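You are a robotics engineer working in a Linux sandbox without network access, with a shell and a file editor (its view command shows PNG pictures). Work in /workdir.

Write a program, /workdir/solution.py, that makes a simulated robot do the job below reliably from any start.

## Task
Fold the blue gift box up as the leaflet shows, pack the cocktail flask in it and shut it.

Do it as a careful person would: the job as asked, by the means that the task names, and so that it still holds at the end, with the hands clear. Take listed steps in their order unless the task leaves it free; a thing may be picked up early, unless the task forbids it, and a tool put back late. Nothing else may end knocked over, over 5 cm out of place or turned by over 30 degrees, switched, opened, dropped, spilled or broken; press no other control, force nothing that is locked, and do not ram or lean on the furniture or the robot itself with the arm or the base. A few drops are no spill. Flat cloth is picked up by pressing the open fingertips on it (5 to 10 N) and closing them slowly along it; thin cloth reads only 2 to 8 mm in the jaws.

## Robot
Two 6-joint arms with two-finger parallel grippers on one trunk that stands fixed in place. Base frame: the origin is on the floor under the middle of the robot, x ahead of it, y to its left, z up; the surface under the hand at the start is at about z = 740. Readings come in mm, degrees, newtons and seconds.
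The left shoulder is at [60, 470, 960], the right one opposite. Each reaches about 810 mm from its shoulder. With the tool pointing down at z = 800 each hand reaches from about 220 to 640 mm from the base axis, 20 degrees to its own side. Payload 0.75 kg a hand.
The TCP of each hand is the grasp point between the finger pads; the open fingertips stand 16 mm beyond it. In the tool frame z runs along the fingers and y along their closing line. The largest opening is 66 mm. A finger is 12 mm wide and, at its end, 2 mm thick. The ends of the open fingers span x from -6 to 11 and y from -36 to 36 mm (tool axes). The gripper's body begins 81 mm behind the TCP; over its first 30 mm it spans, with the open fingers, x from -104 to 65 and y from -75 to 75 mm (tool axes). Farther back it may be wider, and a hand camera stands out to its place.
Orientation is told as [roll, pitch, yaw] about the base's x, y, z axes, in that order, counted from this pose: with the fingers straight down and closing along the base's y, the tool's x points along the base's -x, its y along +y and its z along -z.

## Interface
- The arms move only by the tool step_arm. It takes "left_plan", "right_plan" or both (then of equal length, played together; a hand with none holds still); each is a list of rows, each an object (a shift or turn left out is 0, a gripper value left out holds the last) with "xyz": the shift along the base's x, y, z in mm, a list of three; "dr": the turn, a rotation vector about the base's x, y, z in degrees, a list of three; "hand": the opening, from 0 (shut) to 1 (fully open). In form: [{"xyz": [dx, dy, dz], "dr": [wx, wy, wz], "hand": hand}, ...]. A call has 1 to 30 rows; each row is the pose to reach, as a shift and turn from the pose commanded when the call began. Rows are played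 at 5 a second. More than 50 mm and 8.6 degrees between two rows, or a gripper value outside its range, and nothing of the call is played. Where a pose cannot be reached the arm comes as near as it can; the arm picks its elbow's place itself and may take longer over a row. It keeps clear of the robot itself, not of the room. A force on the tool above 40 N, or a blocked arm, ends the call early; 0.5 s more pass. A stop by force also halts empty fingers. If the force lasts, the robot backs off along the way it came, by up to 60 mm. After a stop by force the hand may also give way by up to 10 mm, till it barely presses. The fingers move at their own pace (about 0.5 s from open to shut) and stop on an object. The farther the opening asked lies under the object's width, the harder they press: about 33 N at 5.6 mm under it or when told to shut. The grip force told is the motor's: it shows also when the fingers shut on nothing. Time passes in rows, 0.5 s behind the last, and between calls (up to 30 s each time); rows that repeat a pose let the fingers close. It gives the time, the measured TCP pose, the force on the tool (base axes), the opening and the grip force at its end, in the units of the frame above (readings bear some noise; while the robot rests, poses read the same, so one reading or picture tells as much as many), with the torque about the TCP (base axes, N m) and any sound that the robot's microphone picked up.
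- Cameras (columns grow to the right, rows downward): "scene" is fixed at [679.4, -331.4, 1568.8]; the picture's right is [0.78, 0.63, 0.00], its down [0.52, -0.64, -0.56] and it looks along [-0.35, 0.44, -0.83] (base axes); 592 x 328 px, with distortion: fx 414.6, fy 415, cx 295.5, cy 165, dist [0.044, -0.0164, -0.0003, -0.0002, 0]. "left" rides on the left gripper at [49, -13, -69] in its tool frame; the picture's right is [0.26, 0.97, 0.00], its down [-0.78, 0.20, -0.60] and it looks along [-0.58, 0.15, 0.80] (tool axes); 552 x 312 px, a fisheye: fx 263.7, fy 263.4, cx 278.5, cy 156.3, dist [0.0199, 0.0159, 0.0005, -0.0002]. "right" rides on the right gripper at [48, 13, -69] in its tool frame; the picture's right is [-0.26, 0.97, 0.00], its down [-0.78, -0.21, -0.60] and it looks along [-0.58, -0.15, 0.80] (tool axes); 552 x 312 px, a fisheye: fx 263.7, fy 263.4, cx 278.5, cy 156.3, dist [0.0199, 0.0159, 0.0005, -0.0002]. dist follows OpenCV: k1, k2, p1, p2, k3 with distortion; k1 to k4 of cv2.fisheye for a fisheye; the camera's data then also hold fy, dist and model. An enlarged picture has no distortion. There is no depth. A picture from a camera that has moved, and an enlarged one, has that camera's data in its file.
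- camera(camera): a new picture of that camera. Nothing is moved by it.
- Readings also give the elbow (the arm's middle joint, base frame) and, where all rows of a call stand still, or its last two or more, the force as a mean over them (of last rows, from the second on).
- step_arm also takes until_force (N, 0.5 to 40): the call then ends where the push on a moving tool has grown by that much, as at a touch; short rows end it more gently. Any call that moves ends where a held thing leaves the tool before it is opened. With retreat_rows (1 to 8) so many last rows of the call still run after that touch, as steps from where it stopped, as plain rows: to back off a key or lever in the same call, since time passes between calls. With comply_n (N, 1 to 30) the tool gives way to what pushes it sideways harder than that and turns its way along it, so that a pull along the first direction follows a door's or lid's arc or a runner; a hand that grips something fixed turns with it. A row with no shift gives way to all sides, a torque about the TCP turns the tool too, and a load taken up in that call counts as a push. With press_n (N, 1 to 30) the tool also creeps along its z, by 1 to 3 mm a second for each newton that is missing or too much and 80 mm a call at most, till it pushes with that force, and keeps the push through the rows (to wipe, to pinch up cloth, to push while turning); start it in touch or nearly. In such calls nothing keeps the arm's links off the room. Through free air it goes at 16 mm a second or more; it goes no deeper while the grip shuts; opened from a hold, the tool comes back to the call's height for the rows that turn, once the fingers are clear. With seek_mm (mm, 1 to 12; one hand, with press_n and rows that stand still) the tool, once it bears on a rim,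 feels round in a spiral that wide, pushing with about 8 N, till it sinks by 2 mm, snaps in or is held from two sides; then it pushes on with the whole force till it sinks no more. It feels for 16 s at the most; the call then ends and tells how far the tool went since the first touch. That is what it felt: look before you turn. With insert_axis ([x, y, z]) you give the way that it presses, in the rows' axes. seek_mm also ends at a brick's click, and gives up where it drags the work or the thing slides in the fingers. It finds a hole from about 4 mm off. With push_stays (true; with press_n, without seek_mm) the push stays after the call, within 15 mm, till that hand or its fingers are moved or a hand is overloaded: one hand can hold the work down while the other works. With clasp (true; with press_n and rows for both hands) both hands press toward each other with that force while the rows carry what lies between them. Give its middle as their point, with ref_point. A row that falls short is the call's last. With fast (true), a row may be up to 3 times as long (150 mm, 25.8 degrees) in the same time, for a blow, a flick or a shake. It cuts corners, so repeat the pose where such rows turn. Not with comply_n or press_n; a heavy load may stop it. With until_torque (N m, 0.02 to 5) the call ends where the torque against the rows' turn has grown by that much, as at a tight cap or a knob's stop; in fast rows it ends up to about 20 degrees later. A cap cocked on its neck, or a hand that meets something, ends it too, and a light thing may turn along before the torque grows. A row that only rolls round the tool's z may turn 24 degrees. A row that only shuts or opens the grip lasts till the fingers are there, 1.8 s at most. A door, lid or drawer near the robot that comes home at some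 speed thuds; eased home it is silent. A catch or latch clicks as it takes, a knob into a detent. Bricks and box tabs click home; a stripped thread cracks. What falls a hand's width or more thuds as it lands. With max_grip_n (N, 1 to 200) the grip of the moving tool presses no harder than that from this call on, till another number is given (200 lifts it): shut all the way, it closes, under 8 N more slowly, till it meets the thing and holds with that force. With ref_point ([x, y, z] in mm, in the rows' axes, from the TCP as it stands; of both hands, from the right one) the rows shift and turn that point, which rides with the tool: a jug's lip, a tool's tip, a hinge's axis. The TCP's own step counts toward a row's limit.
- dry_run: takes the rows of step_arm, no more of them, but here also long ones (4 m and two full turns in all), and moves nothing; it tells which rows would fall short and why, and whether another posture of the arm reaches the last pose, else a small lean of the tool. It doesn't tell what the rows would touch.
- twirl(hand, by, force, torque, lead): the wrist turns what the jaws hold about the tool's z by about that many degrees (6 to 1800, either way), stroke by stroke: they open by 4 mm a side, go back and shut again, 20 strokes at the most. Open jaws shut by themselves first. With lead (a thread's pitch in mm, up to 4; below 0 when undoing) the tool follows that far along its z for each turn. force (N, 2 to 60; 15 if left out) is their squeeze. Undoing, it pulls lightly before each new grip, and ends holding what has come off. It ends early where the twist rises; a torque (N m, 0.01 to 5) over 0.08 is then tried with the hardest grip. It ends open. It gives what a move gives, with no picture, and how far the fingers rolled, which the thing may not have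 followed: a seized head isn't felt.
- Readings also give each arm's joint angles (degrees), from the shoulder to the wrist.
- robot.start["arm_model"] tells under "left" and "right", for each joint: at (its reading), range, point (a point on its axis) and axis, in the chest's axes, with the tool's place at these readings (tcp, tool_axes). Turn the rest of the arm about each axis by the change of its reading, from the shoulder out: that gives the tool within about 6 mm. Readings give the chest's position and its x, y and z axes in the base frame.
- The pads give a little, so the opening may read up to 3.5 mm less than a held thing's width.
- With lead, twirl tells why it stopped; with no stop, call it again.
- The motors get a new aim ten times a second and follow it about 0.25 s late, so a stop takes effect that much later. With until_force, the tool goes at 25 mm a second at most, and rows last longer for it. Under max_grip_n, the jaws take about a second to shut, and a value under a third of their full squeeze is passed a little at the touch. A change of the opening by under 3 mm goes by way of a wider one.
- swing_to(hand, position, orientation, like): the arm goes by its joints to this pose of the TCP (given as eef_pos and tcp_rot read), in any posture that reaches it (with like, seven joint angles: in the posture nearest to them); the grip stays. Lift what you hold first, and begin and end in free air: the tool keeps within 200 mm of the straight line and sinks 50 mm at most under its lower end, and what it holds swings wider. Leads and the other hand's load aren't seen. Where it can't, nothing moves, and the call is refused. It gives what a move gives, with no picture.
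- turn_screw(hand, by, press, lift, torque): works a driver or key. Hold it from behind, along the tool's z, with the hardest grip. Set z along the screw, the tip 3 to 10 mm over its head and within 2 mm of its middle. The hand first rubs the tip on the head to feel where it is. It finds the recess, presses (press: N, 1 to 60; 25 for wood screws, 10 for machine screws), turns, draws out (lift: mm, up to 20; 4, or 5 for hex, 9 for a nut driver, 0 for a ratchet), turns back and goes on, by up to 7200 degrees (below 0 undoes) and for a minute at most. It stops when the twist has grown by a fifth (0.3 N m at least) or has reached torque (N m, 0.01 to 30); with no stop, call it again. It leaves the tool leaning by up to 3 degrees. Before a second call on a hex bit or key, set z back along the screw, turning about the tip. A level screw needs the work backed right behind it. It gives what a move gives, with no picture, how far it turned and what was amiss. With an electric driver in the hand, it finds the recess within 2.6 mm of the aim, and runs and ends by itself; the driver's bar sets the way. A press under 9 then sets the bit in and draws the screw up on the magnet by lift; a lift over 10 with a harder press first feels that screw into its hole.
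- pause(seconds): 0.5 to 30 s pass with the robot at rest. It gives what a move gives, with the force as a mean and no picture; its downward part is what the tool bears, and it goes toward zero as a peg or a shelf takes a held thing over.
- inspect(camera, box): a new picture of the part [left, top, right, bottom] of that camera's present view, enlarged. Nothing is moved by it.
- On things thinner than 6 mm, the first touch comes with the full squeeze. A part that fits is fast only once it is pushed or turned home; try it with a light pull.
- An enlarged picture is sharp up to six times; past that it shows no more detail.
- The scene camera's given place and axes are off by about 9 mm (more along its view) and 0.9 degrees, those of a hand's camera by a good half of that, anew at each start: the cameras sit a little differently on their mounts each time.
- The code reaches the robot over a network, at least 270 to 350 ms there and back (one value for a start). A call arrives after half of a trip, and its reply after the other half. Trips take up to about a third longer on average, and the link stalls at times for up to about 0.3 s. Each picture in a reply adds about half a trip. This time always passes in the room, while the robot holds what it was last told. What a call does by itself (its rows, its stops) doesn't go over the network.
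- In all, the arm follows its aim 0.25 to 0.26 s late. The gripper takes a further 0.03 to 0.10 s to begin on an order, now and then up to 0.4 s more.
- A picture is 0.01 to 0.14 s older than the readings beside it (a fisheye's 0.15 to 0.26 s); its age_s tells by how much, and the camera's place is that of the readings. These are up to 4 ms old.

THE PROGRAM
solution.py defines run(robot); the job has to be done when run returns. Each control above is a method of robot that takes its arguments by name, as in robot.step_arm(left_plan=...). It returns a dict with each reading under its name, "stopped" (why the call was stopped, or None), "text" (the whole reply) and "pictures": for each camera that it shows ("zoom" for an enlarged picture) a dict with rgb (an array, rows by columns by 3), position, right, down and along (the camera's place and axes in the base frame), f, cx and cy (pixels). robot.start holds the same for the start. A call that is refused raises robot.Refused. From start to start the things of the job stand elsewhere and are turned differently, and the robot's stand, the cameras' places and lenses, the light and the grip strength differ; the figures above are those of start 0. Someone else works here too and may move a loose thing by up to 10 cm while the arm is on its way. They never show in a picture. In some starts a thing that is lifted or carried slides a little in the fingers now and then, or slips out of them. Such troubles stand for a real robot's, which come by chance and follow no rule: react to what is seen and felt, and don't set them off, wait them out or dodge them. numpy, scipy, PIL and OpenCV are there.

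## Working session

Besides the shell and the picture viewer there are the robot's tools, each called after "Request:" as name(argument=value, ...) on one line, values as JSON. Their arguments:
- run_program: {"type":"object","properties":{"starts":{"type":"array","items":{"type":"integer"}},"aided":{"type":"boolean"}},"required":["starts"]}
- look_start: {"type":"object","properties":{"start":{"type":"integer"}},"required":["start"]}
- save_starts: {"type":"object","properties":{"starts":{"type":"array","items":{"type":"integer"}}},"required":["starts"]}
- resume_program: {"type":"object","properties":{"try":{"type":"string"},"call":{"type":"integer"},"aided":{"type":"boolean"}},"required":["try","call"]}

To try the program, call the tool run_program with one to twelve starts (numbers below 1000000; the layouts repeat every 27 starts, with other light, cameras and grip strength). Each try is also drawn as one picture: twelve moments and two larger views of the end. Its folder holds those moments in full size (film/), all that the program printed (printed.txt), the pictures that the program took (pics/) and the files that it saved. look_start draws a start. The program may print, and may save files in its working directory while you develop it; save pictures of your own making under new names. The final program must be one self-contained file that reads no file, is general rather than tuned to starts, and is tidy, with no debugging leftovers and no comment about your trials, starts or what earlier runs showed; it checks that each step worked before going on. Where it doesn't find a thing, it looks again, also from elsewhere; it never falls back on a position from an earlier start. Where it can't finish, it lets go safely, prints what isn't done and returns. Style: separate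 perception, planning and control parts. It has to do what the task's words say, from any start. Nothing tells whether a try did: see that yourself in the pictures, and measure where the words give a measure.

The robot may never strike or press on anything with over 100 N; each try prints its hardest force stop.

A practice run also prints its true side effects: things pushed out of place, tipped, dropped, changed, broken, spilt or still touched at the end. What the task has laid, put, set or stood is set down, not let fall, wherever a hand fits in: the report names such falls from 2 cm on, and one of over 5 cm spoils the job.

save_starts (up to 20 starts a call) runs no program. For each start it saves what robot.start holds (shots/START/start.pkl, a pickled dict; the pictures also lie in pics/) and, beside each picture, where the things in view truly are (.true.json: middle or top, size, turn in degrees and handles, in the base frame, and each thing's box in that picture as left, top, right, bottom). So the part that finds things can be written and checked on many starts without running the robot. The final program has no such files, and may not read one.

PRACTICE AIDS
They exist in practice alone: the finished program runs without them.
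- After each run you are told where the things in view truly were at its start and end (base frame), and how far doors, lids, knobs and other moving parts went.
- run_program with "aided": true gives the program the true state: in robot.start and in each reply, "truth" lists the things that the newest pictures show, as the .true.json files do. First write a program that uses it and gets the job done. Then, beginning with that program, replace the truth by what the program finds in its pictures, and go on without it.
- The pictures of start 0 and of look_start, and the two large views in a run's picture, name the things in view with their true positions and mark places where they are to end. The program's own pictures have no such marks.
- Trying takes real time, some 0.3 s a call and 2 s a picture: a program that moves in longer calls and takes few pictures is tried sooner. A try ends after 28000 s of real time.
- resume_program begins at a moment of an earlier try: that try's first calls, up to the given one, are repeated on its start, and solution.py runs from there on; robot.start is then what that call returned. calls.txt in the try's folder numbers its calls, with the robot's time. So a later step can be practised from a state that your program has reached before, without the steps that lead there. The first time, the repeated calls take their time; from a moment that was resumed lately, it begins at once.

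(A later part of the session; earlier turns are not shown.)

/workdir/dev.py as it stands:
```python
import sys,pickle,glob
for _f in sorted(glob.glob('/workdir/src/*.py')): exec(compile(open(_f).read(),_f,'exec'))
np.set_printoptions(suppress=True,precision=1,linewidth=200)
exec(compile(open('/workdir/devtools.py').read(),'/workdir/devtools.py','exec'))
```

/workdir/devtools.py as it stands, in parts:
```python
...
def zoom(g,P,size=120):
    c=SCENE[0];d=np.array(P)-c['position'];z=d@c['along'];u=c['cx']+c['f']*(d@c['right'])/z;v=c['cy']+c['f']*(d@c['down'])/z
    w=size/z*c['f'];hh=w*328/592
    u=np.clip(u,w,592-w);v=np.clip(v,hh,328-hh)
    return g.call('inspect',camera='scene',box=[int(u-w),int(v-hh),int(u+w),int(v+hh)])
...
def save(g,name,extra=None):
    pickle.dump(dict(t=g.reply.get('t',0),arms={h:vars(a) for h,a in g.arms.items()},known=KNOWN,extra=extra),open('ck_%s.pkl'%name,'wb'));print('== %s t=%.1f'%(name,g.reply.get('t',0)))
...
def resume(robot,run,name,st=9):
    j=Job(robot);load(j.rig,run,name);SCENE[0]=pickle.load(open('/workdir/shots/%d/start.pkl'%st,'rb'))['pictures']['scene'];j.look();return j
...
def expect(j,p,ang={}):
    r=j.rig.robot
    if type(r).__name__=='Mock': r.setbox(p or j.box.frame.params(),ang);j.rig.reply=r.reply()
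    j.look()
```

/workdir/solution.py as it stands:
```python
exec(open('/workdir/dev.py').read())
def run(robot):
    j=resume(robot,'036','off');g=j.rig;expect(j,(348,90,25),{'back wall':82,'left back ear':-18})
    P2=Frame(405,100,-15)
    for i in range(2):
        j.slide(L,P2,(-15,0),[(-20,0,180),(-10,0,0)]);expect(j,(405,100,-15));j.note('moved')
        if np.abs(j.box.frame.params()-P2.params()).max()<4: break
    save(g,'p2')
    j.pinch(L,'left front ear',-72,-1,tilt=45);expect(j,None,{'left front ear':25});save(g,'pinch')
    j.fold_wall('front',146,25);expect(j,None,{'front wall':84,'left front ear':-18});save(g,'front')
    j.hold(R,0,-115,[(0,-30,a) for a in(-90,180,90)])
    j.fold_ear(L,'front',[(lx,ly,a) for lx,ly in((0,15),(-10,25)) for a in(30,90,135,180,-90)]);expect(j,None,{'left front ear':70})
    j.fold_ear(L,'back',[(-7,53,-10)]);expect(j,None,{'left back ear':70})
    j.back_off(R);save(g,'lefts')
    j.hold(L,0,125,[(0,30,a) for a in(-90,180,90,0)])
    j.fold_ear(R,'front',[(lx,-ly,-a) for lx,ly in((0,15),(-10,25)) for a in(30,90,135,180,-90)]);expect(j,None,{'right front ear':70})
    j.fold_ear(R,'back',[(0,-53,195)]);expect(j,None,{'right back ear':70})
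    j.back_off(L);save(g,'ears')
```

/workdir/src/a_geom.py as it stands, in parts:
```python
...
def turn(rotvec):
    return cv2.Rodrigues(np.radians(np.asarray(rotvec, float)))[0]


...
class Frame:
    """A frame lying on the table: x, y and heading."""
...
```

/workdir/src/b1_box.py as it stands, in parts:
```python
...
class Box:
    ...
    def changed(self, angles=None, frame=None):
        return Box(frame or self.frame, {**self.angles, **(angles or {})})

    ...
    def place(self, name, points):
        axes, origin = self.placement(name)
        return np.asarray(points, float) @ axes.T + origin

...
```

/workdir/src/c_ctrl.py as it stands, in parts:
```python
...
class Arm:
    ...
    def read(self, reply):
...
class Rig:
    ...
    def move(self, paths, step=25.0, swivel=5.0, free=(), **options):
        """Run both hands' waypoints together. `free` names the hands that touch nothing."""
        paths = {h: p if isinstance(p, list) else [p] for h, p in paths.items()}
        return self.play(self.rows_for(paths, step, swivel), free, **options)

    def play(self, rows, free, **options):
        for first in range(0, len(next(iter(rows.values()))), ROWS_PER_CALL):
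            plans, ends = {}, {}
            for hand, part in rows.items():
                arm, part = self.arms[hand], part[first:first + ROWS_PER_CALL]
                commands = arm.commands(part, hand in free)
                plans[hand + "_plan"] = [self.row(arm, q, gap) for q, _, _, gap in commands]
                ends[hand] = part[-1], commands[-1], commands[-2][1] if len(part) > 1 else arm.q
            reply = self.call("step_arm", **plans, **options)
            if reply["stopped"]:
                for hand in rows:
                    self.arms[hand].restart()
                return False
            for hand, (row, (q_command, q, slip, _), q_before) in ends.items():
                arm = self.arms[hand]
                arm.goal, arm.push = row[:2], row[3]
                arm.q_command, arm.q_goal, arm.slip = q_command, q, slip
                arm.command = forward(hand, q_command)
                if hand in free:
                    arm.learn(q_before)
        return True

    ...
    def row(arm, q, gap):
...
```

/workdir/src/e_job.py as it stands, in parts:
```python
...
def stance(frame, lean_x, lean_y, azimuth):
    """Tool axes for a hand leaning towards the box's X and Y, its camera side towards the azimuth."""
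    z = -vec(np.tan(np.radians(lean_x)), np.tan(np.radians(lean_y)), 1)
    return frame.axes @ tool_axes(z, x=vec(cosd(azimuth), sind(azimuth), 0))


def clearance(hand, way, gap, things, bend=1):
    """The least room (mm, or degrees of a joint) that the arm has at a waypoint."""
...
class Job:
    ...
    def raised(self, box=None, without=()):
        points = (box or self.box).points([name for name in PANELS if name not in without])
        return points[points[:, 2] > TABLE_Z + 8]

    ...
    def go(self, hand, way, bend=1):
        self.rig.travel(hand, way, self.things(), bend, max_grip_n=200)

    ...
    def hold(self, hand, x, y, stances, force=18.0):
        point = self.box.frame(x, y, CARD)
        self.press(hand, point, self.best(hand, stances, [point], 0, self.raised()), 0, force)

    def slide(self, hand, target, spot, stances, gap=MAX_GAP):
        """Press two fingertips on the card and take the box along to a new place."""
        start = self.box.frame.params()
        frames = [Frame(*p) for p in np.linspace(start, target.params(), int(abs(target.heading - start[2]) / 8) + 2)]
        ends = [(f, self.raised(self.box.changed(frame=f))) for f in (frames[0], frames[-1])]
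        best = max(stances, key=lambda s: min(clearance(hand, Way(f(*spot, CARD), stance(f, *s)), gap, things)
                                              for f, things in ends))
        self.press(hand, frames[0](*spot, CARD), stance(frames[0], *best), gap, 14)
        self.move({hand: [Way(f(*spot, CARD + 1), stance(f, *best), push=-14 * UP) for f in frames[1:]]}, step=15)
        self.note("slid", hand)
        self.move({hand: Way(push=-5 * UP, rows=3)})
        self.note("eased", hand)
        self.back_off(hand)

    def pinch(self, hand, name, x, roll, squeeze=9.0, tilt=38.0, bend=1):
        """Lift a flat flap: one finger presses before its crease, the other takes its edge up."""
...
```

Request:
resume_program(try="runs/036_start9", call=29, aided=true)

```text
start 9: the program crashed; ended at 163 s after 25 calls; force stops 0; side effects: none; picture: runs/037_start9/film.png
truly, at the start (base frame, mm): blue gift box middle [314.0, 98.0, 741.0], turned -86.0 degrees; cocktail flask middle [482.0, -138.0, 752.0], turned -127.0 degrees; blue gift box inside top [318.0, 98.0, 743.0], turned -86.0 degrees; blue gift box right inner wall middle [324.0, -73.0, 741.0], turned to 0.0 degrees (shut 90.0, open 0.0); blue gift box right wall top middle [322.0, -45.0, 741.0], turned to -0.0 degrees (shut 90.0, open 0.0); blue gift box right outer wall middle [321.0, -16.0, 741.0], turned to -0.0 degrees (shut 90.0, open 0.0); blue gift box left outer wall middle [307.0, 212.0, 741.0], turned to -0.0 degrees (shut 90.0, open 0.0); blue gift box right back ear middle [396.0, -5.0, 741.0], turned to 0.0 degrees (shut 90.0, open 0.0); blue gift box back wall middle [391.0, 102.0, 741.0], turned to -0.0 degrees (shut 90.0, open 0.0); blue gift box left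 back ear middle [382.0, 209.0, 741.0], turned to 0.0 degrees (shut 90.0, open 0.0); blue gift box left wall top middle [305.0, 240.0, 741.0], turned to -0.0 degrees (shut 90.0, open 0.0); blue gift box front wall middle [237.0, 93.0, 741.0], turned to 0.0 degrees (shut 90.0, open 0.0); blue gift box left front ear middle [231.0, 200.0, 741.0], turned to -0.0 degrees (shut 90.0, open 0.0); blue gift box right front ear middle [245.0, -14.0, 741.0], turned to -0.0 degrees (shut 90.0, open 0.0); blue gift box left inner wall middle [303.0, 268.0, 741.0], turned to 0.0 degrees (shut 90.0, open 0.0); blue gift box lid middle [466.0, 107.0, 741.0], turned to -0.0 degrees (shut 90.0, open 0.0)
truly, at the end (base frame, mm): blue gift box middle [414.0, 100.0, 741.0], turned -77.0 degrees; cocktail flask middle [484.0, -140.0, 752.0], turned -131.0 degrees; blue gift box inside top [418.0, 101.0, 743.0], turned -77.0 degrees; blue gift box left front ear middle [317.0, 186.0, 751.0], turned to 26.3 degrees (shut 90.0, open 0.0); blue gift box left wall top middle [383.0, 239.0, 742.0], turned to 0.4 degrees (shut 90.0, open 0.0); blue gift box left inner wall middle [377.0, 267.0, 742.0], turned to 0.2 degrees (shut 90.0, open 0.0); blue gift box left outer wall middle [389.0, 211.0, 742.0], turned to 0.1 degrees (shut 90.0, open 0.0); blue gift box front wall middle [339.0, 83.0, 742.0], turned to 0.0 degrees (shut 90.0, open 0.0); blue gift box left back ear middle [454.0, 217.0, 763.0], turned to -18.7 degrees (shut 90.0, open 0.0); blue gift box left lid wing middle [469.0, 210.0, 840.0], turned to 0.2 degrees (shut 90.0, open 0.0); blue gift box back wall middle [471.0, 113.0, 766.0], turned to 75.0 degrees (shut 90.0, open 0.0); blue gift box lid middle [489.0, 117.0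, 839.0], turned to 0.1 degrees (shut 90.0, open 0.0); blue gift box tuck flap middle [507.0, 121.0, 908.0], turned to -0.0 degrees (shut 90.0, open 0.0); blue gift box right front ear middle [363.0, -21.0, 742.0], turned to 0.0 degrees (shut 90.0, open 0.0); blue gift box right inner wall middle [451.0, -67.0, 742.0], turned to 0.1 degrees (shut 90.0, open 0.0); blue gift box right outer wall middle [439.0, -11.0, 742.0], turned to 0.4 degrees (shut 90.0, open 0.0)
truly, parts that move: blue gift box right inner wall turns from 90 (shut) to 0 (open) degrees: 0 at the start, 0 to 0.1 on the way, 0.1 at the end; blue gift box right wall top turns from 90 (shut) to 0 (open) degrees: -0 at the start, -0 to 0.2 on the way, 0.2 at the end; blue gift box right outer wall turns from 90 (shut) to 0 (open) degrees: -0 at the start, -0 to 0.5 on the way, 0.4 at the end; blue gift box left outer wall turns from 90 (shut) to 0 (open) degrees: -0 at the start, -0 to 1.1 on the way, 0.1 at the end; blue gift box right back ear turns from 90 (shut) to 0 (open) degrees: 0 at the start, -7.4 to 0.1 on the way, -1.2 at the end; blue gift box back wall turns from 90 (shut) to 0 (open) degrees: -0 at the start, -0.1 to 139.7 on the way, 75 at the end; blue gift box left back ear turns from 90 (shut) to 0 (open) degrees: 0 at the start, -59.1 to 53 on the way, -18.7 at the end; blue gift box left wall top turns from 90 (shut) to 0 (open) degrees: -0 at the start, -0 to 0.4 on the way, 0.4 at the end
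slid [-31.7   1.8   5.4] e[-19.6  -8.3   1.4] 1.4 F[-6. -4. 16.] g65.2 bw=75 lbe=-19 lfe=1 rbe=-1 box 405 97 741 h15 t0 
eased [-19.4   7.6   5.9] e[-0.6  0.1  1.9] 0.8 F[-0.  1.  1.] g65.8 bw=75 lbe=-19 lfe=1 rbe=-1 box 410 101 741 h13 t0 
moved  bw=75 lbe=-19 lfe=1 rbe=-1 box 410 101 741 h13 t0 
slid [-31.5   4.2   2.8] e[-12.8  -3.3  -1.2] 0.9 F[-0. -7. 12.] g65.5 bw=75 lbe=-19 lfe=1 rbe=-1 box 410 101 741 h13 t0 
eased [-26.2   6.7   3.1] e[-4.8 -0.  -0.9] 0.5 F[ 2. -4. -0.] g65.8 bw=75 lbe=-19 lfe=1 rbe=-1 box 413 102 741 h13 t0 
moved  bw=75 lbe=-19 lfe=1 rbe=-1 box 413 102 741 h13 t0 
== p2 t=132.4
pinched [-71.6  90.3  22.6] e[ 0.3 -1.  -0.8] 1.2 F[-1. 10. 25.] g51.8 bw=75 lbe=-19 lfe=59 rbe=-1 box 413 103 742 h13 t0 
let go  bw=75 lbe=-19 lfe=26 box 414 100 741 h13 t0 
== pinch t=154.3
Traceback (most recent call last):
  File "solution.py", line 10, in run
    j.fold_wall('front',146,25);expect(j,None,{'front wall':84,'left front ear':-18});save(g,'front')
    ~~~~~~~~~~~^^^^^^^^^^^^^^^^
  File "/workdir/src/e_job.py", line 122, in fold_wall
    self.move({hand: way(0, 8, 3)}, step=10)
    ~~~~~~~~~^^^^^^^^^^^^^^^^^^^^^^^^^^^^^^^
  File "/workdir/src/c_ctrl.py", line 156, in move
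    return self.play(self.rows_for(paths, step, swivel), free, **options)
           ~~~~~~~~~^^^^^^^^^^^^^^^^^^^^^^^^^^^^^^^^^^^^^^^^^^^^^^^^^^^^^
  File "/workdir/devtools.py", line 29, in _rmove
    r=_move(g,*a,**k)
  File "/workdir/src/c_ctrl.py", line 166, in play
    reply = self.call("step_arm", **plans, **options)
  File "/workdir/src/c_ctrl.py", line 121, in call
    return self.take(getattr(self.robot, name)(**arguments))
                     ~~~~~~~~~~~~~~~~~~~~~~~~~^^^^^^^^^^^^^
Refused: row 1 steps farther than a row can; nothing moved
```

```bash
cd /workdir
python3 - <<'E'
s=open('src/c_ctrl.py').read()
s=s.replace('''                plans[hand + "_plan"] = [self.row(arm, q, gap) for q, _, _, gap in commands]
''','''                plans[hand + "_plan"] = [self.row(arm, q, gap) for q, _, _, gap in commands]
''')
open('src/c_ctrl.py','w').write(s)
s=open('solution.py').read()
s=s.replace("(-15,0),[(-20,0,180),(-10,0,0)]","(0,186),[(0,0,90),(0,0,-90)]")
open('solution.py','w').write(s)
s=open('src/e_job.py').read()
s=s.replace("gap, 14)","gap, 10)").replace("push=-14 * UP","push=-10 * UP").replace("push=-5 * UP","push=-3 * UP")
open('src/e_job.py','w').write(s)
E
python3 mock.py 9 2>&1 | cut -c1-150| head -5;python3 mock.py 9 2>&1 | cut -c1-150| tail -1
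```

```text
slid [170.7 133.2  -5.6] e[-4.7  5.8 -9.6] 1.5 F[0. 0. 0.] g66.0 bw=82 lbe=-18 box 348 90 741 h25 t0 
eased [172.2 131.4  -4.4] e[-3.2  3.9 -8.4] 1.2 F[0. 0. 0.] g66.0 bw=82 lbe=-18 box 348 90 741 h25 t0 
moved  bw=82 lbe=-18 box 405 100 741 h-15 t0 
== p2 t=20.1
pinched [-85.4 100.8  -2.1] e[-13.4  -2.6 -19.1] 3.4 F[0. 0. 0.] g40.0 bw=82 lbe=-18 box 405 100 741 h-15 t0 
MOCK done: 61 calls 185 s
```

Request:
resume_program(try="runs/036_start9", call=29, aided=true)

```text
start 9: the program ran to its end; ended at 297 s after 57 calls; force stops 0; side effects: none; picture: runs/038_start9/film.png
truly, at the start (base frame, mm): blue gift box middle [314.0, 98.0, 741.0], turned -86.0 degrees; cocktail flask middle [482.0, -138.0, 752.0], turned -127.0 degrees; blue gift box inside top [318.0, 98.0, 743.0], turned -86.0 degrees; blue gift box right inner wall middle [324.0, -73.0, 741.0], turned to 0.0 degrees (shut 90.0, open 0.0); blue gift box right wall top middle [322.0, -45.0, 741.0], turned to -0.0 degrees (shut 90.0, open 0.0); blue gift box right outer wall middle [321.0, -16.0, 741.0], turned to -0.0 degrees (shut 90.0, open 0.0); blue gift box left outer wall middle [307.0, 212.0, 741.0], turned to -0.0 degrees (shut 90.0, open 0.0); blue gift box right back ear middle [396.0, -5.0, 741.0], turned to 0.0 degrees (shut 90.0, open 0.0); blue gift box back wall middle [391.0, 102.0, 741.0], turned to -0.0 degrees (shut 90.0, open 0.0); blue gift box left back ear middle [382.0, 209.0, 741.0], turned to 0.0 degrees (shut 90.0, open 0.0); blue gift box left wall top middle [305.0, 240.0, 741.0], turned to -0.0 degrees (shut 90.0, open 0.0); blue gift box front wall middle [237.0, 93.0, 741.0], turned to 0.0 degrees (shut 90.0, open 0.0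); blue gift box left front ear middle [231.0, 200.0, 741.0], turned to -0.0 degrees (shut 90.0, open 0.0); blue gift box right front ear middle [245.0, -14.0, 741.0], turned to -0.0 degrees (shut 90.0, open 0.0); blue gift box left inner wall middle [303.0, 268.0, 741.0], turned to 0.0 degrees (shut 90.0, open 0.0); blue gift box lid middle [466.0, 107.0, 741.0], turned to -0.0 degrees (shut 90.0, open 0.0)
truly, at the end (base frame, mm): blue gift box middle [423.0, 90.0, 742.0], turned -99.0 degrees; cocktail flask middle [461.0, -151.0, 752.0], turned -144.0 degrees; blue gift box inside top [427.0, 89.0, 743.0], turned -99.0 degrees; blue gift box right back ear middle [456.0, -24.0, 766.0], turned to 11.9 degrees (shut 90.0, open 0.0); blue gift box left inner wall middle [450.0, 258.0, 743.0], turned to 1.2 degrees (shut 90.0, open 0.0); blue gift box left wall top middle [445.0, 231.0, 742.0], turned to 1.1 degrees (shut 90.0, open 0.0); blue gift box right lid wing middle [473.0, -15.0, 842.0], turned to 0.1 degrees (shut 90.0, open 0.0); blue gift box left front ear middle [402.0, 194.0, 767.0], turned to 49.3 degrees (shut 90.0, open 0.0); blue gift box right inner wall middle [396.0, -79.0, 742.0], turned to 0.0 degrees (shut 90.0, open 0.0); blue gift box left outer wall middle [441.0, 202.0, 742.0], turned to -0.0 degrees (shut 90.0, open 0.0); blue gift box right wall top middle [401.0, -52.0, 742.0], turned to 0.5 degrees (shut 90.0, open 0.0); blue gift box left back ear middle [473.0, 178.0, 768.0], turned to 62.7 degrees (shut 90.0, open 0.0); blue gift box left lid wing middle [503.0, 173.0, 842.0], turned to 0.2 degrees (shut 90.0, open 0.0); blue gift box right outer wall middle [405.0, -23.0, 742.0], turned to 0.0 degrees (shut 90.0, open 0.0);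 blue gift box right front ear middle [374.0, 1.0, 768.0], turned to 61.4 degrees (shut 90.0, open 0.0); blue gift box back wall middle [477.0, 81.0, 767.0], turned to 82.1 degrees (shut 90.0, open 0.0)
truly, parts that move: blue gift box right inner wall turns from 90 (shut) to 0 (open) degrees: 0 at the start, 0 to 0 on the way, 0 at the end; blue gift box right wall top turns from 90 (shut) to 0 (open) degrees: -0 at the start, -0 to 1 on the way, 0.5 at the end; blue gift box right outer wall turns from 90 (shut) to 0 (open) degrees: -0 at the start, -0.1 to 0.7 on the way, 0 at the end; blue gift box left outer wall turns from 90 (shut) to 0 (open) degrees: -0 at the start, -1.3 to 4.5 on the way, -0 at the end; blue gift box right back ear turns from 90 (shut) to 0 (open) degrees: 0 at the start, -1.3 to 16.5 on the way, 11.9 at the end; blue gift box back wall turns from 90 (shut) to 0 (open) degrees: -0 at the start, -0 to 93 on the way, 82.1 at the end; blue gift box left back ear turns from 90 (shut) to 0 (open) degrees: 0 at the start, -23.5 to 112.5 on the way, 62.7 at the end; blue gift box left wall top turns from 90 (shut) to 0 (open) degrees: -0 at the start, -0.1 to 1.2 on the way, 1.1 at the end
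ed  bw=70 lbe=-18 box 400 98 742 h-16 t0 
== p2 t=133.6
pinched [-69.1  93.1  22.5] e[ 2.8  1.8 -1. ] 1.7 F[-1.  6. 24.] g51.5 bw=70 lbe=-18 lfe=57 rbe=-1 box 400 99 742 h-16 t0 
let go  bw=70 lbe=-18 lfe=26 box 400 95 742 h-16 t0 
== pinch t=157.7
in [-88.9 103.5  20.4] e[-0.4  0.1  1.7] 0.3 F[-7.  3. 10.] g55.7 bw=70 lbe=-18 lfe=26 rbe=-1 box 400 95 742 h-16 t0 
gripped [-87.2 105.2  21.6] e[ 3.1 -0.1  6.3] 0.9 F[-7.  4. 16.] g2.2 bw=70 lbe=-17 lfe=45 box 396 82 742 h-19 t0 
peak [-27.8 109.2  37.3] e[  2.8 -11.    9.9] 3.0 F[-4.  1.  4.] g2.2 bw=77 fw=140 lbe=-20 lfe=-27 rbe=-1 rfe=-6 box 403 76 742 h-12 t0 
held [-27.4 109.4  37. ] e[  1.4 -12.6   9.6] 2.8 F[-0.  0.  3.] g2.0 bw=77 fw=140 lbe=-20 lfe=-26 rbe=-1 rfe=-8 box 403 75 742 h-11 t1 
back [-55.5 112.9  37. ] e[ 0.6 -4.6  3. ] 2.1 F[ 2. -1.  3.] g2.0 bw=76 fw=85 lbe=-20 lfe=-8 low=4 rfe=-1 box 419 86 750 h-4 t5 
off  bw=76 fw=84 lbe=-20 lfe=-6 rfe=-1 box 420 87 742 h-4 t0 
== front t=216.4
stance (0, -30, -90) [10. 10. 10.]  bw=76 fw=84 lbe=-20 lfe=-6 rfe=-1 box 420 87 742 h-4 t0 
stance (0, 15, 90) [  8.  10.   7.   4.  10. -99.   5.   1.   6.   5.]  bw=76 fw=84 lbe=-20 lfe=-6 rbe=-1 rfe=-1 box 421 89 742 h-4 t0 
ear [-38.3  88.1  26.6] e[ 0.5 12.4 -2.8] 1.0 F[-2.  6.  1.] g0.0 fw=86 lbe=-20 lfe=96 liw=1 lwt=1 rbe=-1 rfe=-1 box 428 85 742 h-7 t0 
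off  bw=76 fw=83 lfe=49 liw=1 lwt=1 rbe=-1 rfe=-1 box 428 85 742 h-7 t0 
stance (-7, 53, -10) [8.]  bw=76 fw=83 lfe=49 liw=1 lwt=1 rbe=-1 rfe=-1 box 428 85 742 h-7 t0 
ear [27.2 76.5 29. ] e[-3.4  0.4 -3.5] 0.5 F[ 3.  2. -0.] g0.0 bw=87 lbe=112 lfe=49 liw=1 low=-1 lwt=1 rbe=-1 rfe=-1 box 428 85 742 h-7 t0 
off  fw=83 lbe=63 lfe=49 liw=1 lwt=1 rbe=-1 rfe=-1 box 428 85 742 h-7 t0 
== lefts t=261.7
stance (0, 30, -90) [7. 6. 7. 6.]  lbe=63 lfe=49 liw=1 lwt=1 rbe=-1 rfe=-1 box 428 85 742 h-7 t0 
stance (0, -15, -90) [ 8.  9. -9.  4.  9.  4.  6.  2.  7.  6.]  fw=83 lbe=63 lfe=49 liw=1 lwt=1 rbe=-1 rfe=-1 box 427 85 741 h-7 t0 
ear [-30.5 -84.2  31.1] e[ 6.7 -5.7  1.3] 0.6 F[-0. -3. -0.] g0.0 fw=92 lbe=63 lfe=49 liw=1 low=1 lwt=1 rbe=-1 rfe=112 box 434 87 744 h-4 t1 
off  fw=84 lbe=63 lfe=49 liw=1 lwt=1 rbe=-1 rfe=61 box 434 87 741 h-4 t0 
stance (0, -53, 195) [6.]  fw=84 lbe=63 lfe=49 liw=1 lwt=1 rbe=-1 rfe=61 box 434 87 741 h-4 t0 
ear [ 59.  -87.3  31.8] e[ 20.6 -12.    4. ] 2.1 F[-1. -8.  6.] g0.0 bw=93 lbe=63 lfe=49 liw=1 lwt=1 rbe=16 rfe=61 box 427 89 741 h-7 t0 
off  fw=84 lbe=63 lfe=49 liw=1 lwt=1 rbe=12 rfe=61 box 423 90 741 h-9 t0 
== ears t=297.1
```

```bash
cd /workdir; head -9 runs/038_start9/printed.txt; ls runs/038_start9/film | head -20
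```

```text
slid [  2.1 186.6   3.2] e[-3.1 -5.9 -0.8] 1.1 F[-12.   0.  17.] g64.7 bw=70 lbe=-17 box 396 96 742 h-16 t0 
eased [  1.8 186.2   3.2] e[ 0.6 -4.  -0.8] 0.9 F[-7.  0.  5.] g65.8 bw=70 lbe=-18 box 399 97 742 h-16 t0 
moved  bw=70 lbe=-18 box 400 98 742 h-16 t0 
slid [ -1.  186.4   3.2] e[-2.  -3.1 -0.8] 0.7 F[ 7. -3.  9.] g65.8 bw=70 lbe=-18 box 400 98 742 h-16 t0 
eased [ -0.9 186.7   3.4] e[-1.9 -2.8 -0.6] 0.3 F[ 1. -1.  3.] g66.1 bw=70 lbe=-18 box 400 98 742 h-16 t0 
moved  bw=70 lbe=-18 box 400 98 742 h-16 t0 
== p2 t=133.6
pinched [-69.1  93.1  22.5] e[ 2.8  1.8 -1. ] 1.7 F[-1.  6. 24.] g51.5 bw=70 lbe=-18 lfe=57 rbe=-1 box 400 99 742 h-16 t0 
let go  bw=70 lbe=-18 lfe=26 box 400 95 742 h-16 t0 
00_98s.png
01_107s.png
02_126s.png
03_134s.png
04_150s.png
05_165s.png
06_209s.png
07_220s.png
08_250s.png
09_265s.png
10_295s.png
11_297s.png
```

View /workdir/runs/038_start9/film.png

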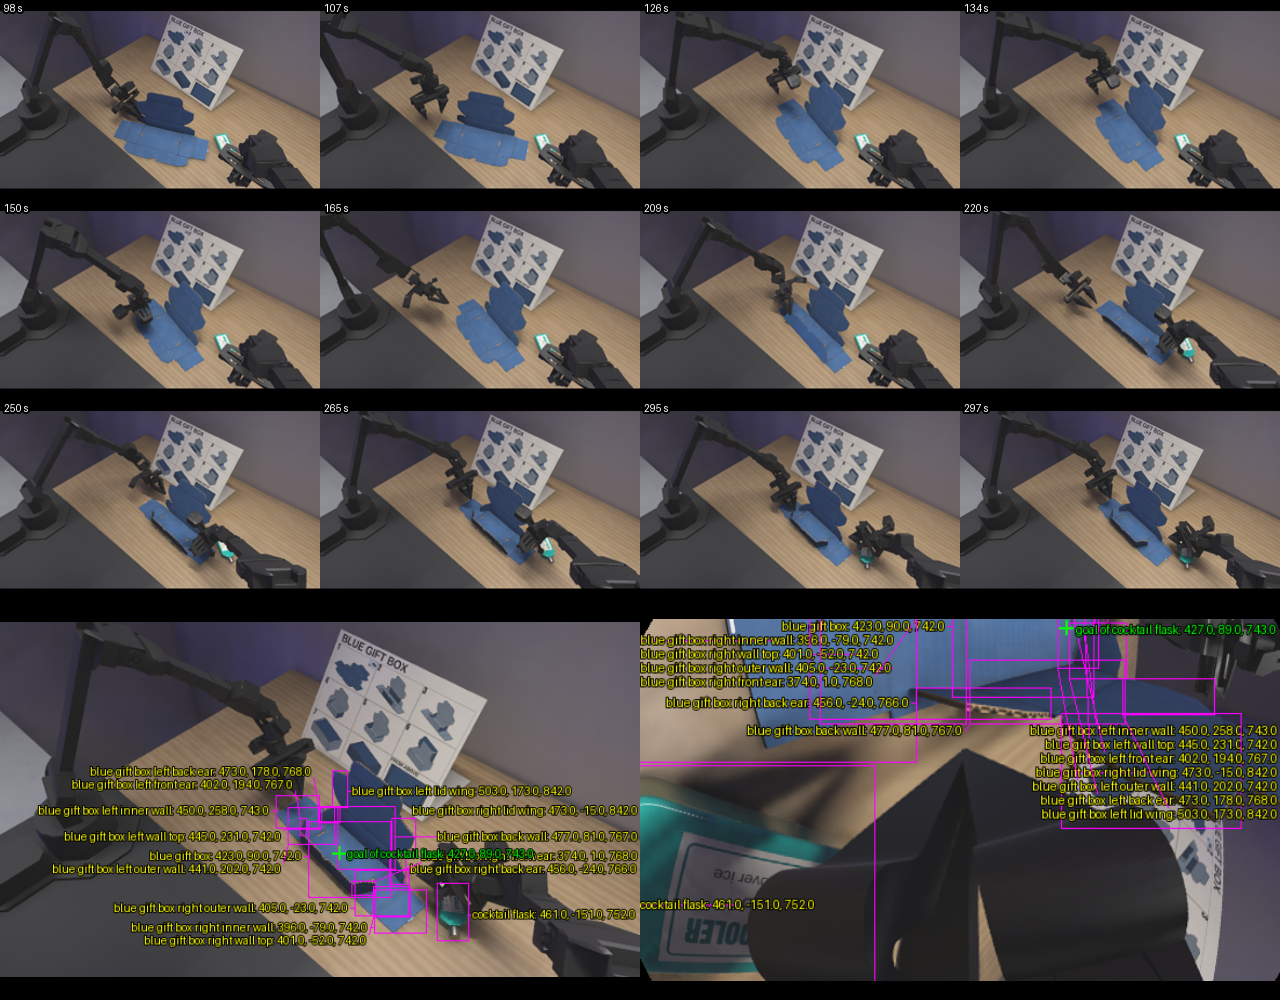

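```bash
cd /workdir; head -40 runs/038_start9/calls.txt | tail -13; python3 - <<'E'
import cv2,numpy as np
ims=[cv2.imread('runs/038_start9/film/'+n) for n in('00_98s.png','01_107s.png')]+[cv2.imread('runs/037_start9/film/'+n) for n in sorted(__import__('os').listdir('runs/037_start9/film'))[1:3]]
print(ims[0].shape)
cv2.imwrite('tmp/a.png',np.vstack([np.hstack(ims[:2]),np.hstack(ims[2:])]))
E
```

```text
28 97.8 s step_arm
29 99.9 s step_arm
30 107.0 s step_arm
31 109.1 s step_arm
32 110.7 s step_arm
33 112.5 s step_arm
34 116.4 s step_arm
35 117.9 s step_arm
36 119.8 s step_arm
37 126.0 s step_arm
38 127.5 s step_arm
39 129.2 s step_arm
40 130.2 s step_arm
(400, 640, 3)
```

View /workdir/tmp/a.png

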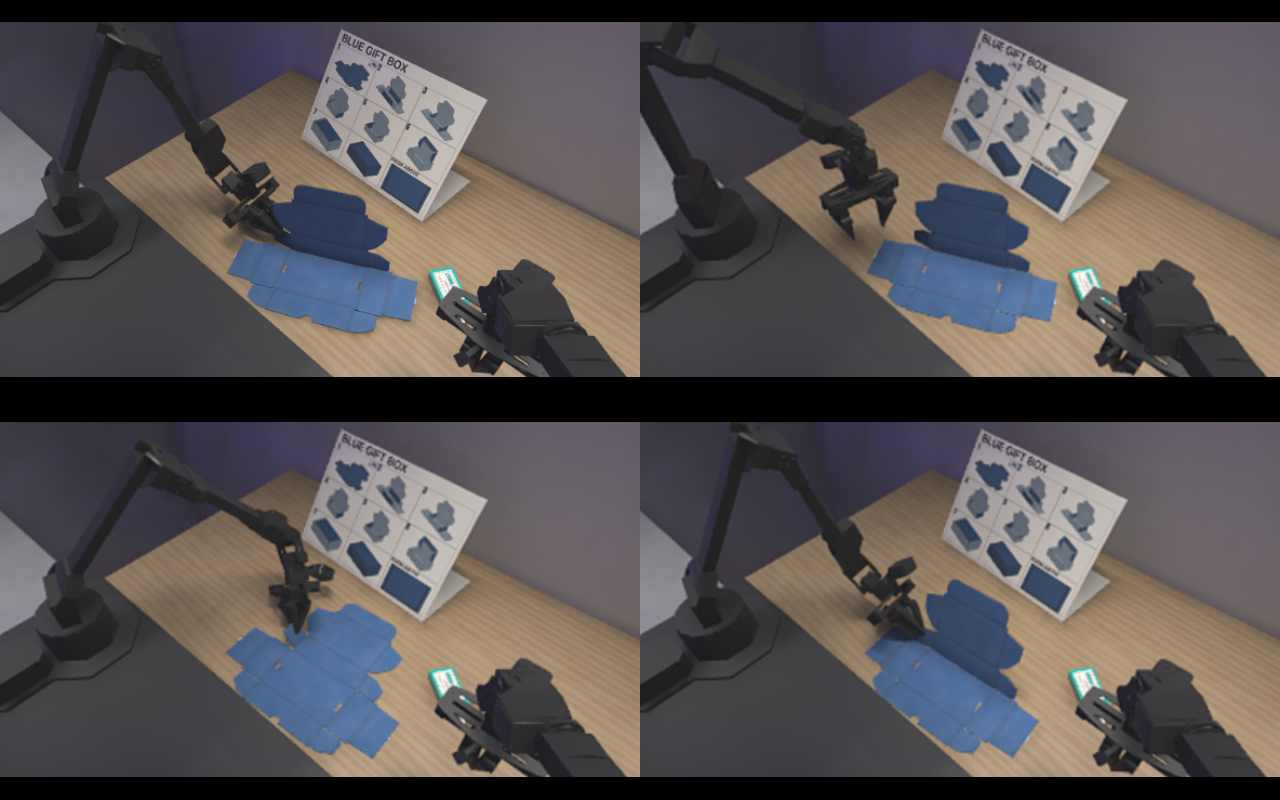

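```bash
cd /workdir
cat >> src/e_job.py <<'E'

    def roll_side(self, hand, x=0.0, lean_x=-15.0, azimuth=0.0):
        """Raise the side flap, curl it over the ears and squeeze it until its tab is in the slot."""
        s, box, frame = SIDE[hand], self.box, self.box.frame
        outer, top, inner = (hand + " " + part for part in ("outer wall", "wall top", "inner wall"))

        def on_flap(rise, curl, reach):
            folded = box.changed({outer: rise, top: 0.54 * curl, inner: 0.46 * curl})
            return folded.place(inner, (x, s * (146.1 + reach), -1.5))

        def way(point, lean, span=0.0, **more):
            axes = stance(frame, lean_x, s * lean, azimuth)
            across = axes[:, 1] * np.sign(axes[:, 1] @ frame.dir(0, s, 0))
            return Way(point + across * span / 2, axes, gap=span, **more)

        self.go(hand, way(frame(x, s * 212, 50), 40))
        self.move({hand: way(frame(x, s * 208, 12), 40)}, free=[hand])
        self.move({hand: way(frame(x, s * 202, 5), 40)}, free=[hand])
        self.move({hand: way(frame(x, s * 181, 5), 40)}, step=8)
        self.note("under", hand)
        self.move({hand: [way(on_flap(a, c, 26), lean) for a, c, lean in
                          ((10, 17, 40), (25, 22, 40), (40, 28, 36), (55, 32, 28))]}, step=12)
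        self.note("half", hand)
        self.move({hand: [way(on_flap(a, c, 24), lean) for a, c, lean in ((70, 35, 18), (82, 38, 8), (93, 42, 0))]},
                  step=12)
        self.note("up", hand)
        self.move({hand: [way(on_flap(93, 42, 24), 0, span) for span in (15, 30, 45, 58)]})
        self.move({hand: [way(on_flap(93, c, 26), 0, 58) for c in (60, 80, 100)]}, step=8)
        self.note("over", hand)
        self.move({hand: [way(on_flap(93, 120, 28), 0, 58), way(frame(x, s * 56, 37), 0, 40, rows=3)]}, step=8)
        self.note("peg", hand)
        self.move({hand: [way(frame(x, s * 58, 24), 0, 35), way(frame(x, s * 60, 12), 0, 32)]}, step=6)
        self.note("down", hand)
        self.move({hand: [way(frame(x, s * (91 - span), 12), 0, span) for span in (26, 20, 14)]
                   + [Way(frame(x, s * 85, 12), gap=0, rows=5)]})
        self.note("squeezed", hand)
        self.move({hand: [Way(gap=30, rows=3), Way(frame(x, s * 85, 12) - 70 * self.arms[hand].goal[1][:, 2])]})
        self.note("off", hand)
E
cat > solution.py <<'E'
exec(open('/workdir/dev.py').read())
def run(robot):
    j=resume(robot,'038','ears');g=j.rig;expect(j,(423,90,-9),{'back wall':82,'front wall':84,'left back ear':63,'left front ear':49,'right front ear':61,'right back ear':12})
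    j.pinch(L,'left inner wall',-20,-1,tilt=35);expect(j,None,{'left inner wall':8,'left wall top':8});save(g,'pinch')
    j.hold(R,-10,-35,[(lx,ly,a) for lx in(-10,0) for ly in(-30,-40) for a in(0,-90,90,180)]);j.look();save(g,'hold')
    j.roll_side(L);save(g,'side');zoom(g,j.box.frame(0,60,30),130)
E
python3 mock.py 9 2>&1 | cut -c1-150| tail -20; tail -1 runs/038_start9/calls.txt
```

```text
    j.roll_side(L);save(g,'side');zoom(g,j.box.frame(0,60,30),130)
    ~~~~~~~~~~~^^^
  File "/workdir/src/e_job.py", line 175, in roll_side
    self.move({hand: [way(on_flap(a, c, 24), lean) for a, c, lean in ((70, 35, 18), (82, 38, 8), (93, 42, 0))]},
    ~~~~~~~~~^^^^^^^^^^^^^^^^^^^^^^^^^^^^^^^^^^^^^^^^^^^^^^^^^^^^^^^^^^^^^^^^^^^^^^^^^^^^^^^^^^^^^^^^^^^^^^^^^^^
              step=12)
              ^^^^^^^^
  File "/workdir/src/c_ctrl.py", line 156, in move
    return self.play(self.rows_for(paths, step, swivel), free, **options)
           ~~~~~~~~~^^^^^^^^^^^^^^^^^^^^^^^^^^^^^^^^^^^^^^^^^^^^^^^^^^^^^
  File "/workdir/devtools.py", line 29, in _rmove
    r=_move(g,*a,**k)
  File "/workdir/src/c_ctrl.py", line 163, in play
    commands = arm.commands(part, hand in free)
  File "/workdir/src/c_ctrl.py", line 82, in commands
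    q = self.joints_for(tip, axes, last) if joints is None else joints - self.offset
        ~~~~~~~~~~~~~~~^^^^^^^^^^^^^^^^^
  File "/workdir/src/c_ctrl.py", line 75, in joints_for
    raise Trouble("the %s arm cannot reach %s" % (self.hand, np.round(tip)))
<run_path>.Trouble: the left arm cannot reach [441. 202. 818.]
86 297.1 s step_arm
```

```bash
cd /workdir; python3 - <<'E'
s=open('src/e_job.py').read()
i=s.index("    def roll_side(")
s=s[:i]+'''    def roll_side(self, hand):
        """Raise the side flap, curl it over the ears and squeeze it until its tab is in the slot."""
        things = self.raised(without=[name for name in PANELS if name.startswith(hand) and "wing" not in name])
        plans = [side_plan(self.box, hand, *option) for option in SIDE_OPTIONS]
        rooms = [min(10, *(clearance(hand, way, way.gap, things) for _, ways in plan[2:] for way in ways))
                 for plan in plans]
        self.note("side %s" % np.round(rooms))
        plan = plans[int(np.argmax(rooms))]
        self.go(hand, plan[0][1][0])
        for name, ways in plan[1:]:
            self.move({hand: ways}, step=10, free=[hand] * (name == "near"))
            self.note(name, hand)


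SIDE_OPTIONS = [(0, -8, 0), (0, -15, 0), (0, 0, 0), (-10, 0, 0), (10, -25, 180), (12, -30, 180), (5, -20, 180)]


def side_plan(box, hand, x, lean_x, azimuth):
    s, frame = SIDE[hand], box.frame
    outer, top, inner = (hand + " " + part for part in ("outer wall", "wall top", "inner wall"))

    def on_flap(rise, curl, reach):
        folded = box.changed({outer: rise, top: 0.54 * curl, inner: 0.46 * curl})
        return folded.place(inner, (x, s * (146.1 + reach), -1.5))

    def at(y, z):
        return frame(x, s * y, z)

    def way(point, lean=0, span=0.0, **more):
        axes = frame.axes @ turn((-s * lean, 0, 0)) @ stance(Frame(0, 0, 0), lean_x, 0, azimuth)
        across = axes[:, 1] * np.sign(axes[:, 1] @ frame.dir(0, s, 0))
        return Way(point + across * span / 2, axes, gap=span, **more)

    last = way(at(82, 12), 0, 6, rows=5)
    return [("start", [way(at(212, 50), 40)]),
            ("near", [way(at(208, 12), 40)]),
            ("near", [way(at(202, 5), 40)]),
            ("under", [way(at(181, 5), 40)]),
            ("half", [way(on_flap(a, c, 26), lean) for a, c, lean in
                      ((10, 17, 40), (25, 22, 40), (40, 28, 36), (55, 32, 28))]),
            ("up", [way(on_flap(a, c, 24), lean) for a, c, lean in ((70, 35, 18), (82, 38, 8), (93, 42, 0))]),
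            ("over", [way(on_flap(93, 42, 24), 0, span) for span in (15, 30, 45, 58)]
             + [way(on_flap(93, c, 26), 0, 58) for c in (60, 80, 100)]),
            ("peg", [way(on_flap(93, 120, 28), 0, 58), way(at(56, 37), 0, 40, rows=3)]),
            ("down", [way(at(58, 24), 0, 35), way(at(60, 12), 0, 32)]),
            ("squeezed", [way(at(91 - span, 12), 0, span) for span in (26, 20, 14)]
             + [Way(last.tip, last.axes, 0, rows=5)]),
            ("off", [Way(last.tip, last.axes, 30, rows=3), Way(last.tip - 70 * last.axes[:, 2], last.axes, 30)])]
'''
open('src/e_job.py','w').write(s)
E
python3 mock.py 9 2>&1 | cut -c1-110| tail -20
```

```text
pinched [-35.2 165.4  -6.9] e[-15.2  -2.8 -21.2] 3.6 F[0. 0. 0.] g40.0 bw=82 fw=84 lbe=63 lfe=49 rbe=12 rfe=61
let go  bw=82 fw=84 lbe=63 lfe=49 rbe=12 rfe=61 box 423 90 741 h-9 t0 
== pinch t=24.0
stance (0, -30, 0) [ -2.  -1.  -1. -14. -10.  -7.  -7. -14.   3.  -3.  -2. -16.  -3.  -4.  -4. -15.]  bw=82 fw
== hold t=35.2
side [-99. -99. -99. -99.   6. -99.   1.]  bw=82 fw=84 lbe=63 lfe=49 liw=8 lwt=8 rbe=12 rfe=61 box 423 90 741 
near [ 10.1 208.   12. ] e[0.1 0.  0. ] 0.0 F[0. 0. 0.] g0.0 bw=82 fw=84 lbe=63 lfe=49 liw=8 lwt=8 rbe=12 rfe=
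near [ 10. 202.   5.] e[ 0. -0.  0.] 0.0 F[0. 0. 0.] g0.0 bw=82 fw=84 lbe=63 lfe=49 liw=8 lwt=8 rbe=12 rfe=61 
under [ 10. 181.   5.] e[ 0. -0.  0.] 0.0 F[0. 0. 0.] g0.0 bw=82 fw=84 lbe=63 lfe=49 liw=8 lwt=8 rbe=12 rfe=61
half [  9.9 124.1  75.4] e[-0.1  0.  -0.2] 0.0 F[0. 0. 0.] g0.0 bw=82 fw=84 lbe=63 lfe=49 liw=8 lwt=8 rbe=12 r
up [10.  68.  77.6] e[ 0.   0.1 -0.1] 0.0 F[0. 0. 0.] g0.0 bw=82 fw=84 lbe=63 lfe=49 liw=8 lwt=8 rbe=12 rfe=61
over [10.1 83.1 53.3] e[0.1 0.  0. ] 0.0 F[0. 0. 0.] g58.0 bw=82 fw=84 lbe=63 lfe=49 liw=8 lwt=8 rbe=12 rfe=61
peg [10.  76.1 36.9] e[ 0.   0.1 -0.1] 0.0 F[0. 0. 0.] g40.0 bw=82 fw=84 lbe=63 lfe=49 liw=8 lwt=8 rbe=12 rfe=
down [10.2 76.  12.1] e[ 0.2 -0.   0.1] 0.0 F[0. 0. 0.] g32.0 bw=82 fw=84 lbe=63 lfe=49 liw=8 lwt=8 rbe=12 rfe
squeezed [10.  85.1 11.9] e[-0.   0.1 -0.1] 0.0 F[0. 0. 0.] g0.0 bw=82 fw=84 lbe=63 lfe=49 liw=8 lwt=8 rbe=12 
off [-19.6  85.1  75.4] e[-0.   0.1 -0. ] 0.0 F[0. 0. 0.] g30.0 bw=82 fw=84 lbe=63 lfe=49 liw=8 lwt=8 rbe=12 r
== side t=63.7
MOCK done: 29 calls 64 s
```

Request:
resume_program(try="runs/038_start9", call=86, aided=true)

```text
start 9: the program ran to its end; ended at 367 s after 26 calls; force stops 1, the hardest at 40 N; side effects: w box is still touched; picture: runs/039_start9/film.png
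truly, at the start (base frame, mm): blue gift box middle [314.0, 98.0, 741.0], turned -86.0 degrees; cocktail flask middle [482.0, -138.0, 752.0], turned -127.0 degrees; blue gift box inside top [318.0, 98.0, 743.0], turned -86.0 degrees; blue gift box right inner wall middle [324.0, -73.0, 741.0], turned to 0.0 degrees (shut 90.0, open 0.0); blue gift box right wall top middle [322.0, -45.0, 741.0], turned to -0.0 degrees (shut 90.0, open 0.0); blue gift box right outer wall middle [321.0, -16.0, 741.0], turned to -0.0 degrees (shut 90.0, open 0.0); blue gift box left outer wall middle [307.0, 212.0, 741.0], turned to -0.0 degrees (shut 90.0, open 0.0); blue gift box right back ear middle [396.0, -5.0, 741.0], turned to 0.0 degrees (shut 90.0, open 0.0); blue gift box back wall middle [391.0, 102.0, 741.0], turned to -0.0 degrees (shut 90.0, open 0.0); blue gift box left back ear middle [382.0, 209.0, 741.0], turned to 0.0 degrees (shut 90.0, open 0.0); blue gift box left wall top middle [305.0, 240.0, 741.0], turned to -0.0 degrees (shut 90.0, open 0.0); blue gift box front wall middle [237.0, 93.0, 741.0], turned to 0.0 degrees (shut 90.0, open 0.0); blue gift box left front ear middle [231.0, 200.0, 741.0], turned to -0.0 degrees (shut 90.0, open 0.0); blue gift box right front ear middle [245.0, -14.0, 741.0], turned to -0.0 degrees (shut 90.0, open 0.0); blue gift box left inner wall middle [303.0, 268.0, 741.0], turned to 0.0 degrees (shut 90.0, open 0.0); blue gift box lid middle [466.0, 107.0, 741.0], turned to -0.0 degrees (shut 90.0, open 0.0)
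truly, at the end (base frame, mm): blue gift box middle [420.0, 63.0, 741.0], turned -98.0 degrees; cocktail flask middle [461.0, -152.0, 752.0], turned -143.0 degrees; blue gift box inside top [424.0, 62.0, 743.0], turned -98.0 degrees; blue gift box left front ear middle [391.0, 167.0, 770.0], turned to 51.7 degrees (shut 90.0, open 0.0); blue gift box right front ear middle [366.0, -26.0, 771.0], turned to 61.2 degrees (shut 90.0, open 0.0); blue gift box front wall middle [361.0, 71.0, 765.0], turned to 70.1 degrees (shut 90.0, open 0.0); blue gift box right outer wall middle [404.0, -50.0, 741.0], turned to 0.0 degrees (shut 90.0, open 0.0); blue gift box back wall middle [477.0, 55.0, 767.0], turned to 77.5 degrees (shut 90.0, open 0.0); blue gift box right back ear middle [457.0, -50.0, 766.0], turned to 11.8 degrees (shut 90.0, open 0.0); blue gift box left outer wall middle [436.0, 176.0, 745.0], turned to 6.9 degrees (shut 90.0, open 0.0); blue gift box left back ear middle [471.0, 152.0, 769.0], turned to 62.7 degrees (shut 90.0, open 0.0); blue gift box left wall top middle [440.0, 204.0, 748.0], turned to -0.7 degrees (shut 90.0, open 0.0); blue gift box left inner wall middle [443.0, 224.0, 766.0], turned to 40.2 degrees (shut 90.0, open 0.0); blue gift box right wall top middle [400.0, -79.0, 742.0], turned to 0.4 degrees (shut 90.0, open 0.0); blue gift box left lid wing middle [506.0, 147.0, 841.0], turned to 0.2 degrees (shut 90.0, open 0.0); blue gift box lid middle [493.0, 53.0, 840.0], turned to -0.1 degrees (shut 90.0, open 0.0)
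truly, parts that move: blue gift box right inner wall turns from 90 (shut) to 0 (open) degrees: 0 at the start, 0 to 0 on the way, 0 at the end; blue gift box right wall top turns from 90 (shut) to 0 (open) degrees: -0 at the start, -0 to 1 on the way, 0.4 at the end; blue gift box right outer wall turns from 90 (shut) to 0 (open) degrees: -0 at the start, -0.1 to 0.7 on the way, 0 at the end; blue gift box left outer wall turns from 90 (shut) to 0 (open) degrees: -0 at the start, -1.3 to 26.7 on the way, 6.9 at the end; blue gift box right back ear turns from 90 (shut) to 0 (open) degrees: 0 at the start, -1.3 to 16.5 on the way, 11.8 at the end; blue gift box back wall turns from 90 (shut) to 0 (open) degrees: -0 at the start, -0 to 93 on the way, 77.5 at the end; blue gift box left back ear turns from 90 (shut) to 0 (open) degrees: 0 at the start, -23.5 to 112.5 on the way, 62.7 at the end; blue gift box left wall top turns from 90 (shut) to 0 (open) degrees: -0 at the start, -0.8 to 13.9 on the way, -0.7 at the end
pinched [-19.2 164.7  17.2] e[0. 0. 0.] 0.0 F[ 2. -1.  0.] g47.9 fw=85 lbe=63 lfe=83 liw=26 lwt=8 rbe=12 rfe=61 box 423 87 741 h-9 t0 stopped in row 6 (left hand): the force on the tool passed its limit at 40 N (the readings are from after the stop); the commanded pose is now the measured one
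let go  bw=80 lbe=63 lfe=52 liw=8 rbe=12 rfe=61 box 420 65 742 h-7 t0 
== pinch t=326.6
stance (0, -30, 0) [ -2.  -1.  -1. -12. -99.  -8.  -8. -14.   3.  -2.  -1. -20. -99.  -2.  -2. -18.]  bw=80 lbe=63 lfe=52 liw=8 rbe=12 rfe=61 box 420 65 742 h-7 t0 
== hold t=338.0
side [-99.   4. -99. -99.   1. -99.   6.]  bw=80 fw=84 lbe=63 lfe=52 liw=8 rbe=12 rfe=61 box 420 65 741 h-7 t0 
near [  4.3 210.9   7.7] e[-0.6  2.6 -4.3] 2.5 F[-4.  0.  4.] g0.0 bw=80 fw=84 lfe=52 liw=8 rbe=12 rfe=61 box 419 64 741 h-7 t0 
near [  6.2 205.7   3.9] e[ 1.4  3.4 -1.1] 1.1 F[-4.  2.  6.] g0.0 bw=80 fw=84 lbe=63 lfe=52 liw=8 rbe=12 rfe=61 box 419 64 741 h-7 t0 
under [  5.7 196.2   3.7] e[ 2.4 14.3 -1.3] 1.7 F[-8.  9.  9.] g0.0 bw=80 fw=84 lbe=63 lfe=52 liw=8 rbe=12 rfe=61 box 420 64 741 h-7 t0 
half [ -3.2 128.9  69.7] e[-3.7  2.6 -5.8] 2.5 F[0. 1. 0.] g0.0 bw=79 fw=74 lbe=63 lfe=56 liw=66 low=27 lwt=14 rbe=12 rfe=61 box 421 62 741 h-8 t0 
up [-13.2  73.1  65.8] e[-15.2   3.  -11.8] 6.5 F[-5.  5.  2.] g0.0 Q[ 0.  1. -1. -6.  4.  7.] bw=78 fw=72 lbe=63 lfe=52 liw=41 low=8 rbe=12 rfe=61 box 421 62 741 h-8 t0 
over [-11.7  89.2  42.8] e[-13.3   4.  -10.5] 6.1 F[-0.  0.  4.] g58.2 Q[ 0.  1. -1. -6.  4.  7.] bw=78 fw=72 lbe=63 lfe=52 liw=41 low=8 rbe=12 rfe=61 box 421 62 741 h-8 t0 
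peg [-10.2  86.2  26.1] e[-11.9   8.  -10.9] 6.5 F[-5.  6.  2.] g40.3 Q[ 1.  1. -1. -7.  5.  9.] bw=78 fw=72 lbe=63 lfe=64 liw=41 low=8 rbe=12 rfe=61 box 421 62 741 h-8 t0 
down [-11.4  86.    4.9] e[-13.2   7.8  -7.1] 5.9 F[-2.  2. 14.] g32.2 Q[ 1.  1. -1. -7.  4.  8.] bw=78 fw=74 lbe=63 lfe=68 liw=41 low=2 rbe=12 rfe=61 box 421 62 741 h-8 t0 
squeezed [-10.3  84.4   5.3] e[-12.7  -2.4  -6.7] 4.8 F[ 12. -12.  -1.] g0.6 Q[-0.  1. -2. -7.  4.  7.] bw=78 fw=73 lbe=63 lfe=89 liw=40 low=7 rbe=12 rfe=61 box 420 63 741 h-8 t0 
off [-36.5  90.1  65.5] e[-15.    3.9 -12.2] 6.6 F[ 8. -5. -5.] g29.7 Q[ 1.  1. -1. -6.  4.  8.] bw=78 fw=70 lbe=63 lfe=52 liw=40 low=7 rbe=12 rfe=61 box 420 63 741 h-8 t0 
== side t=366.8
```

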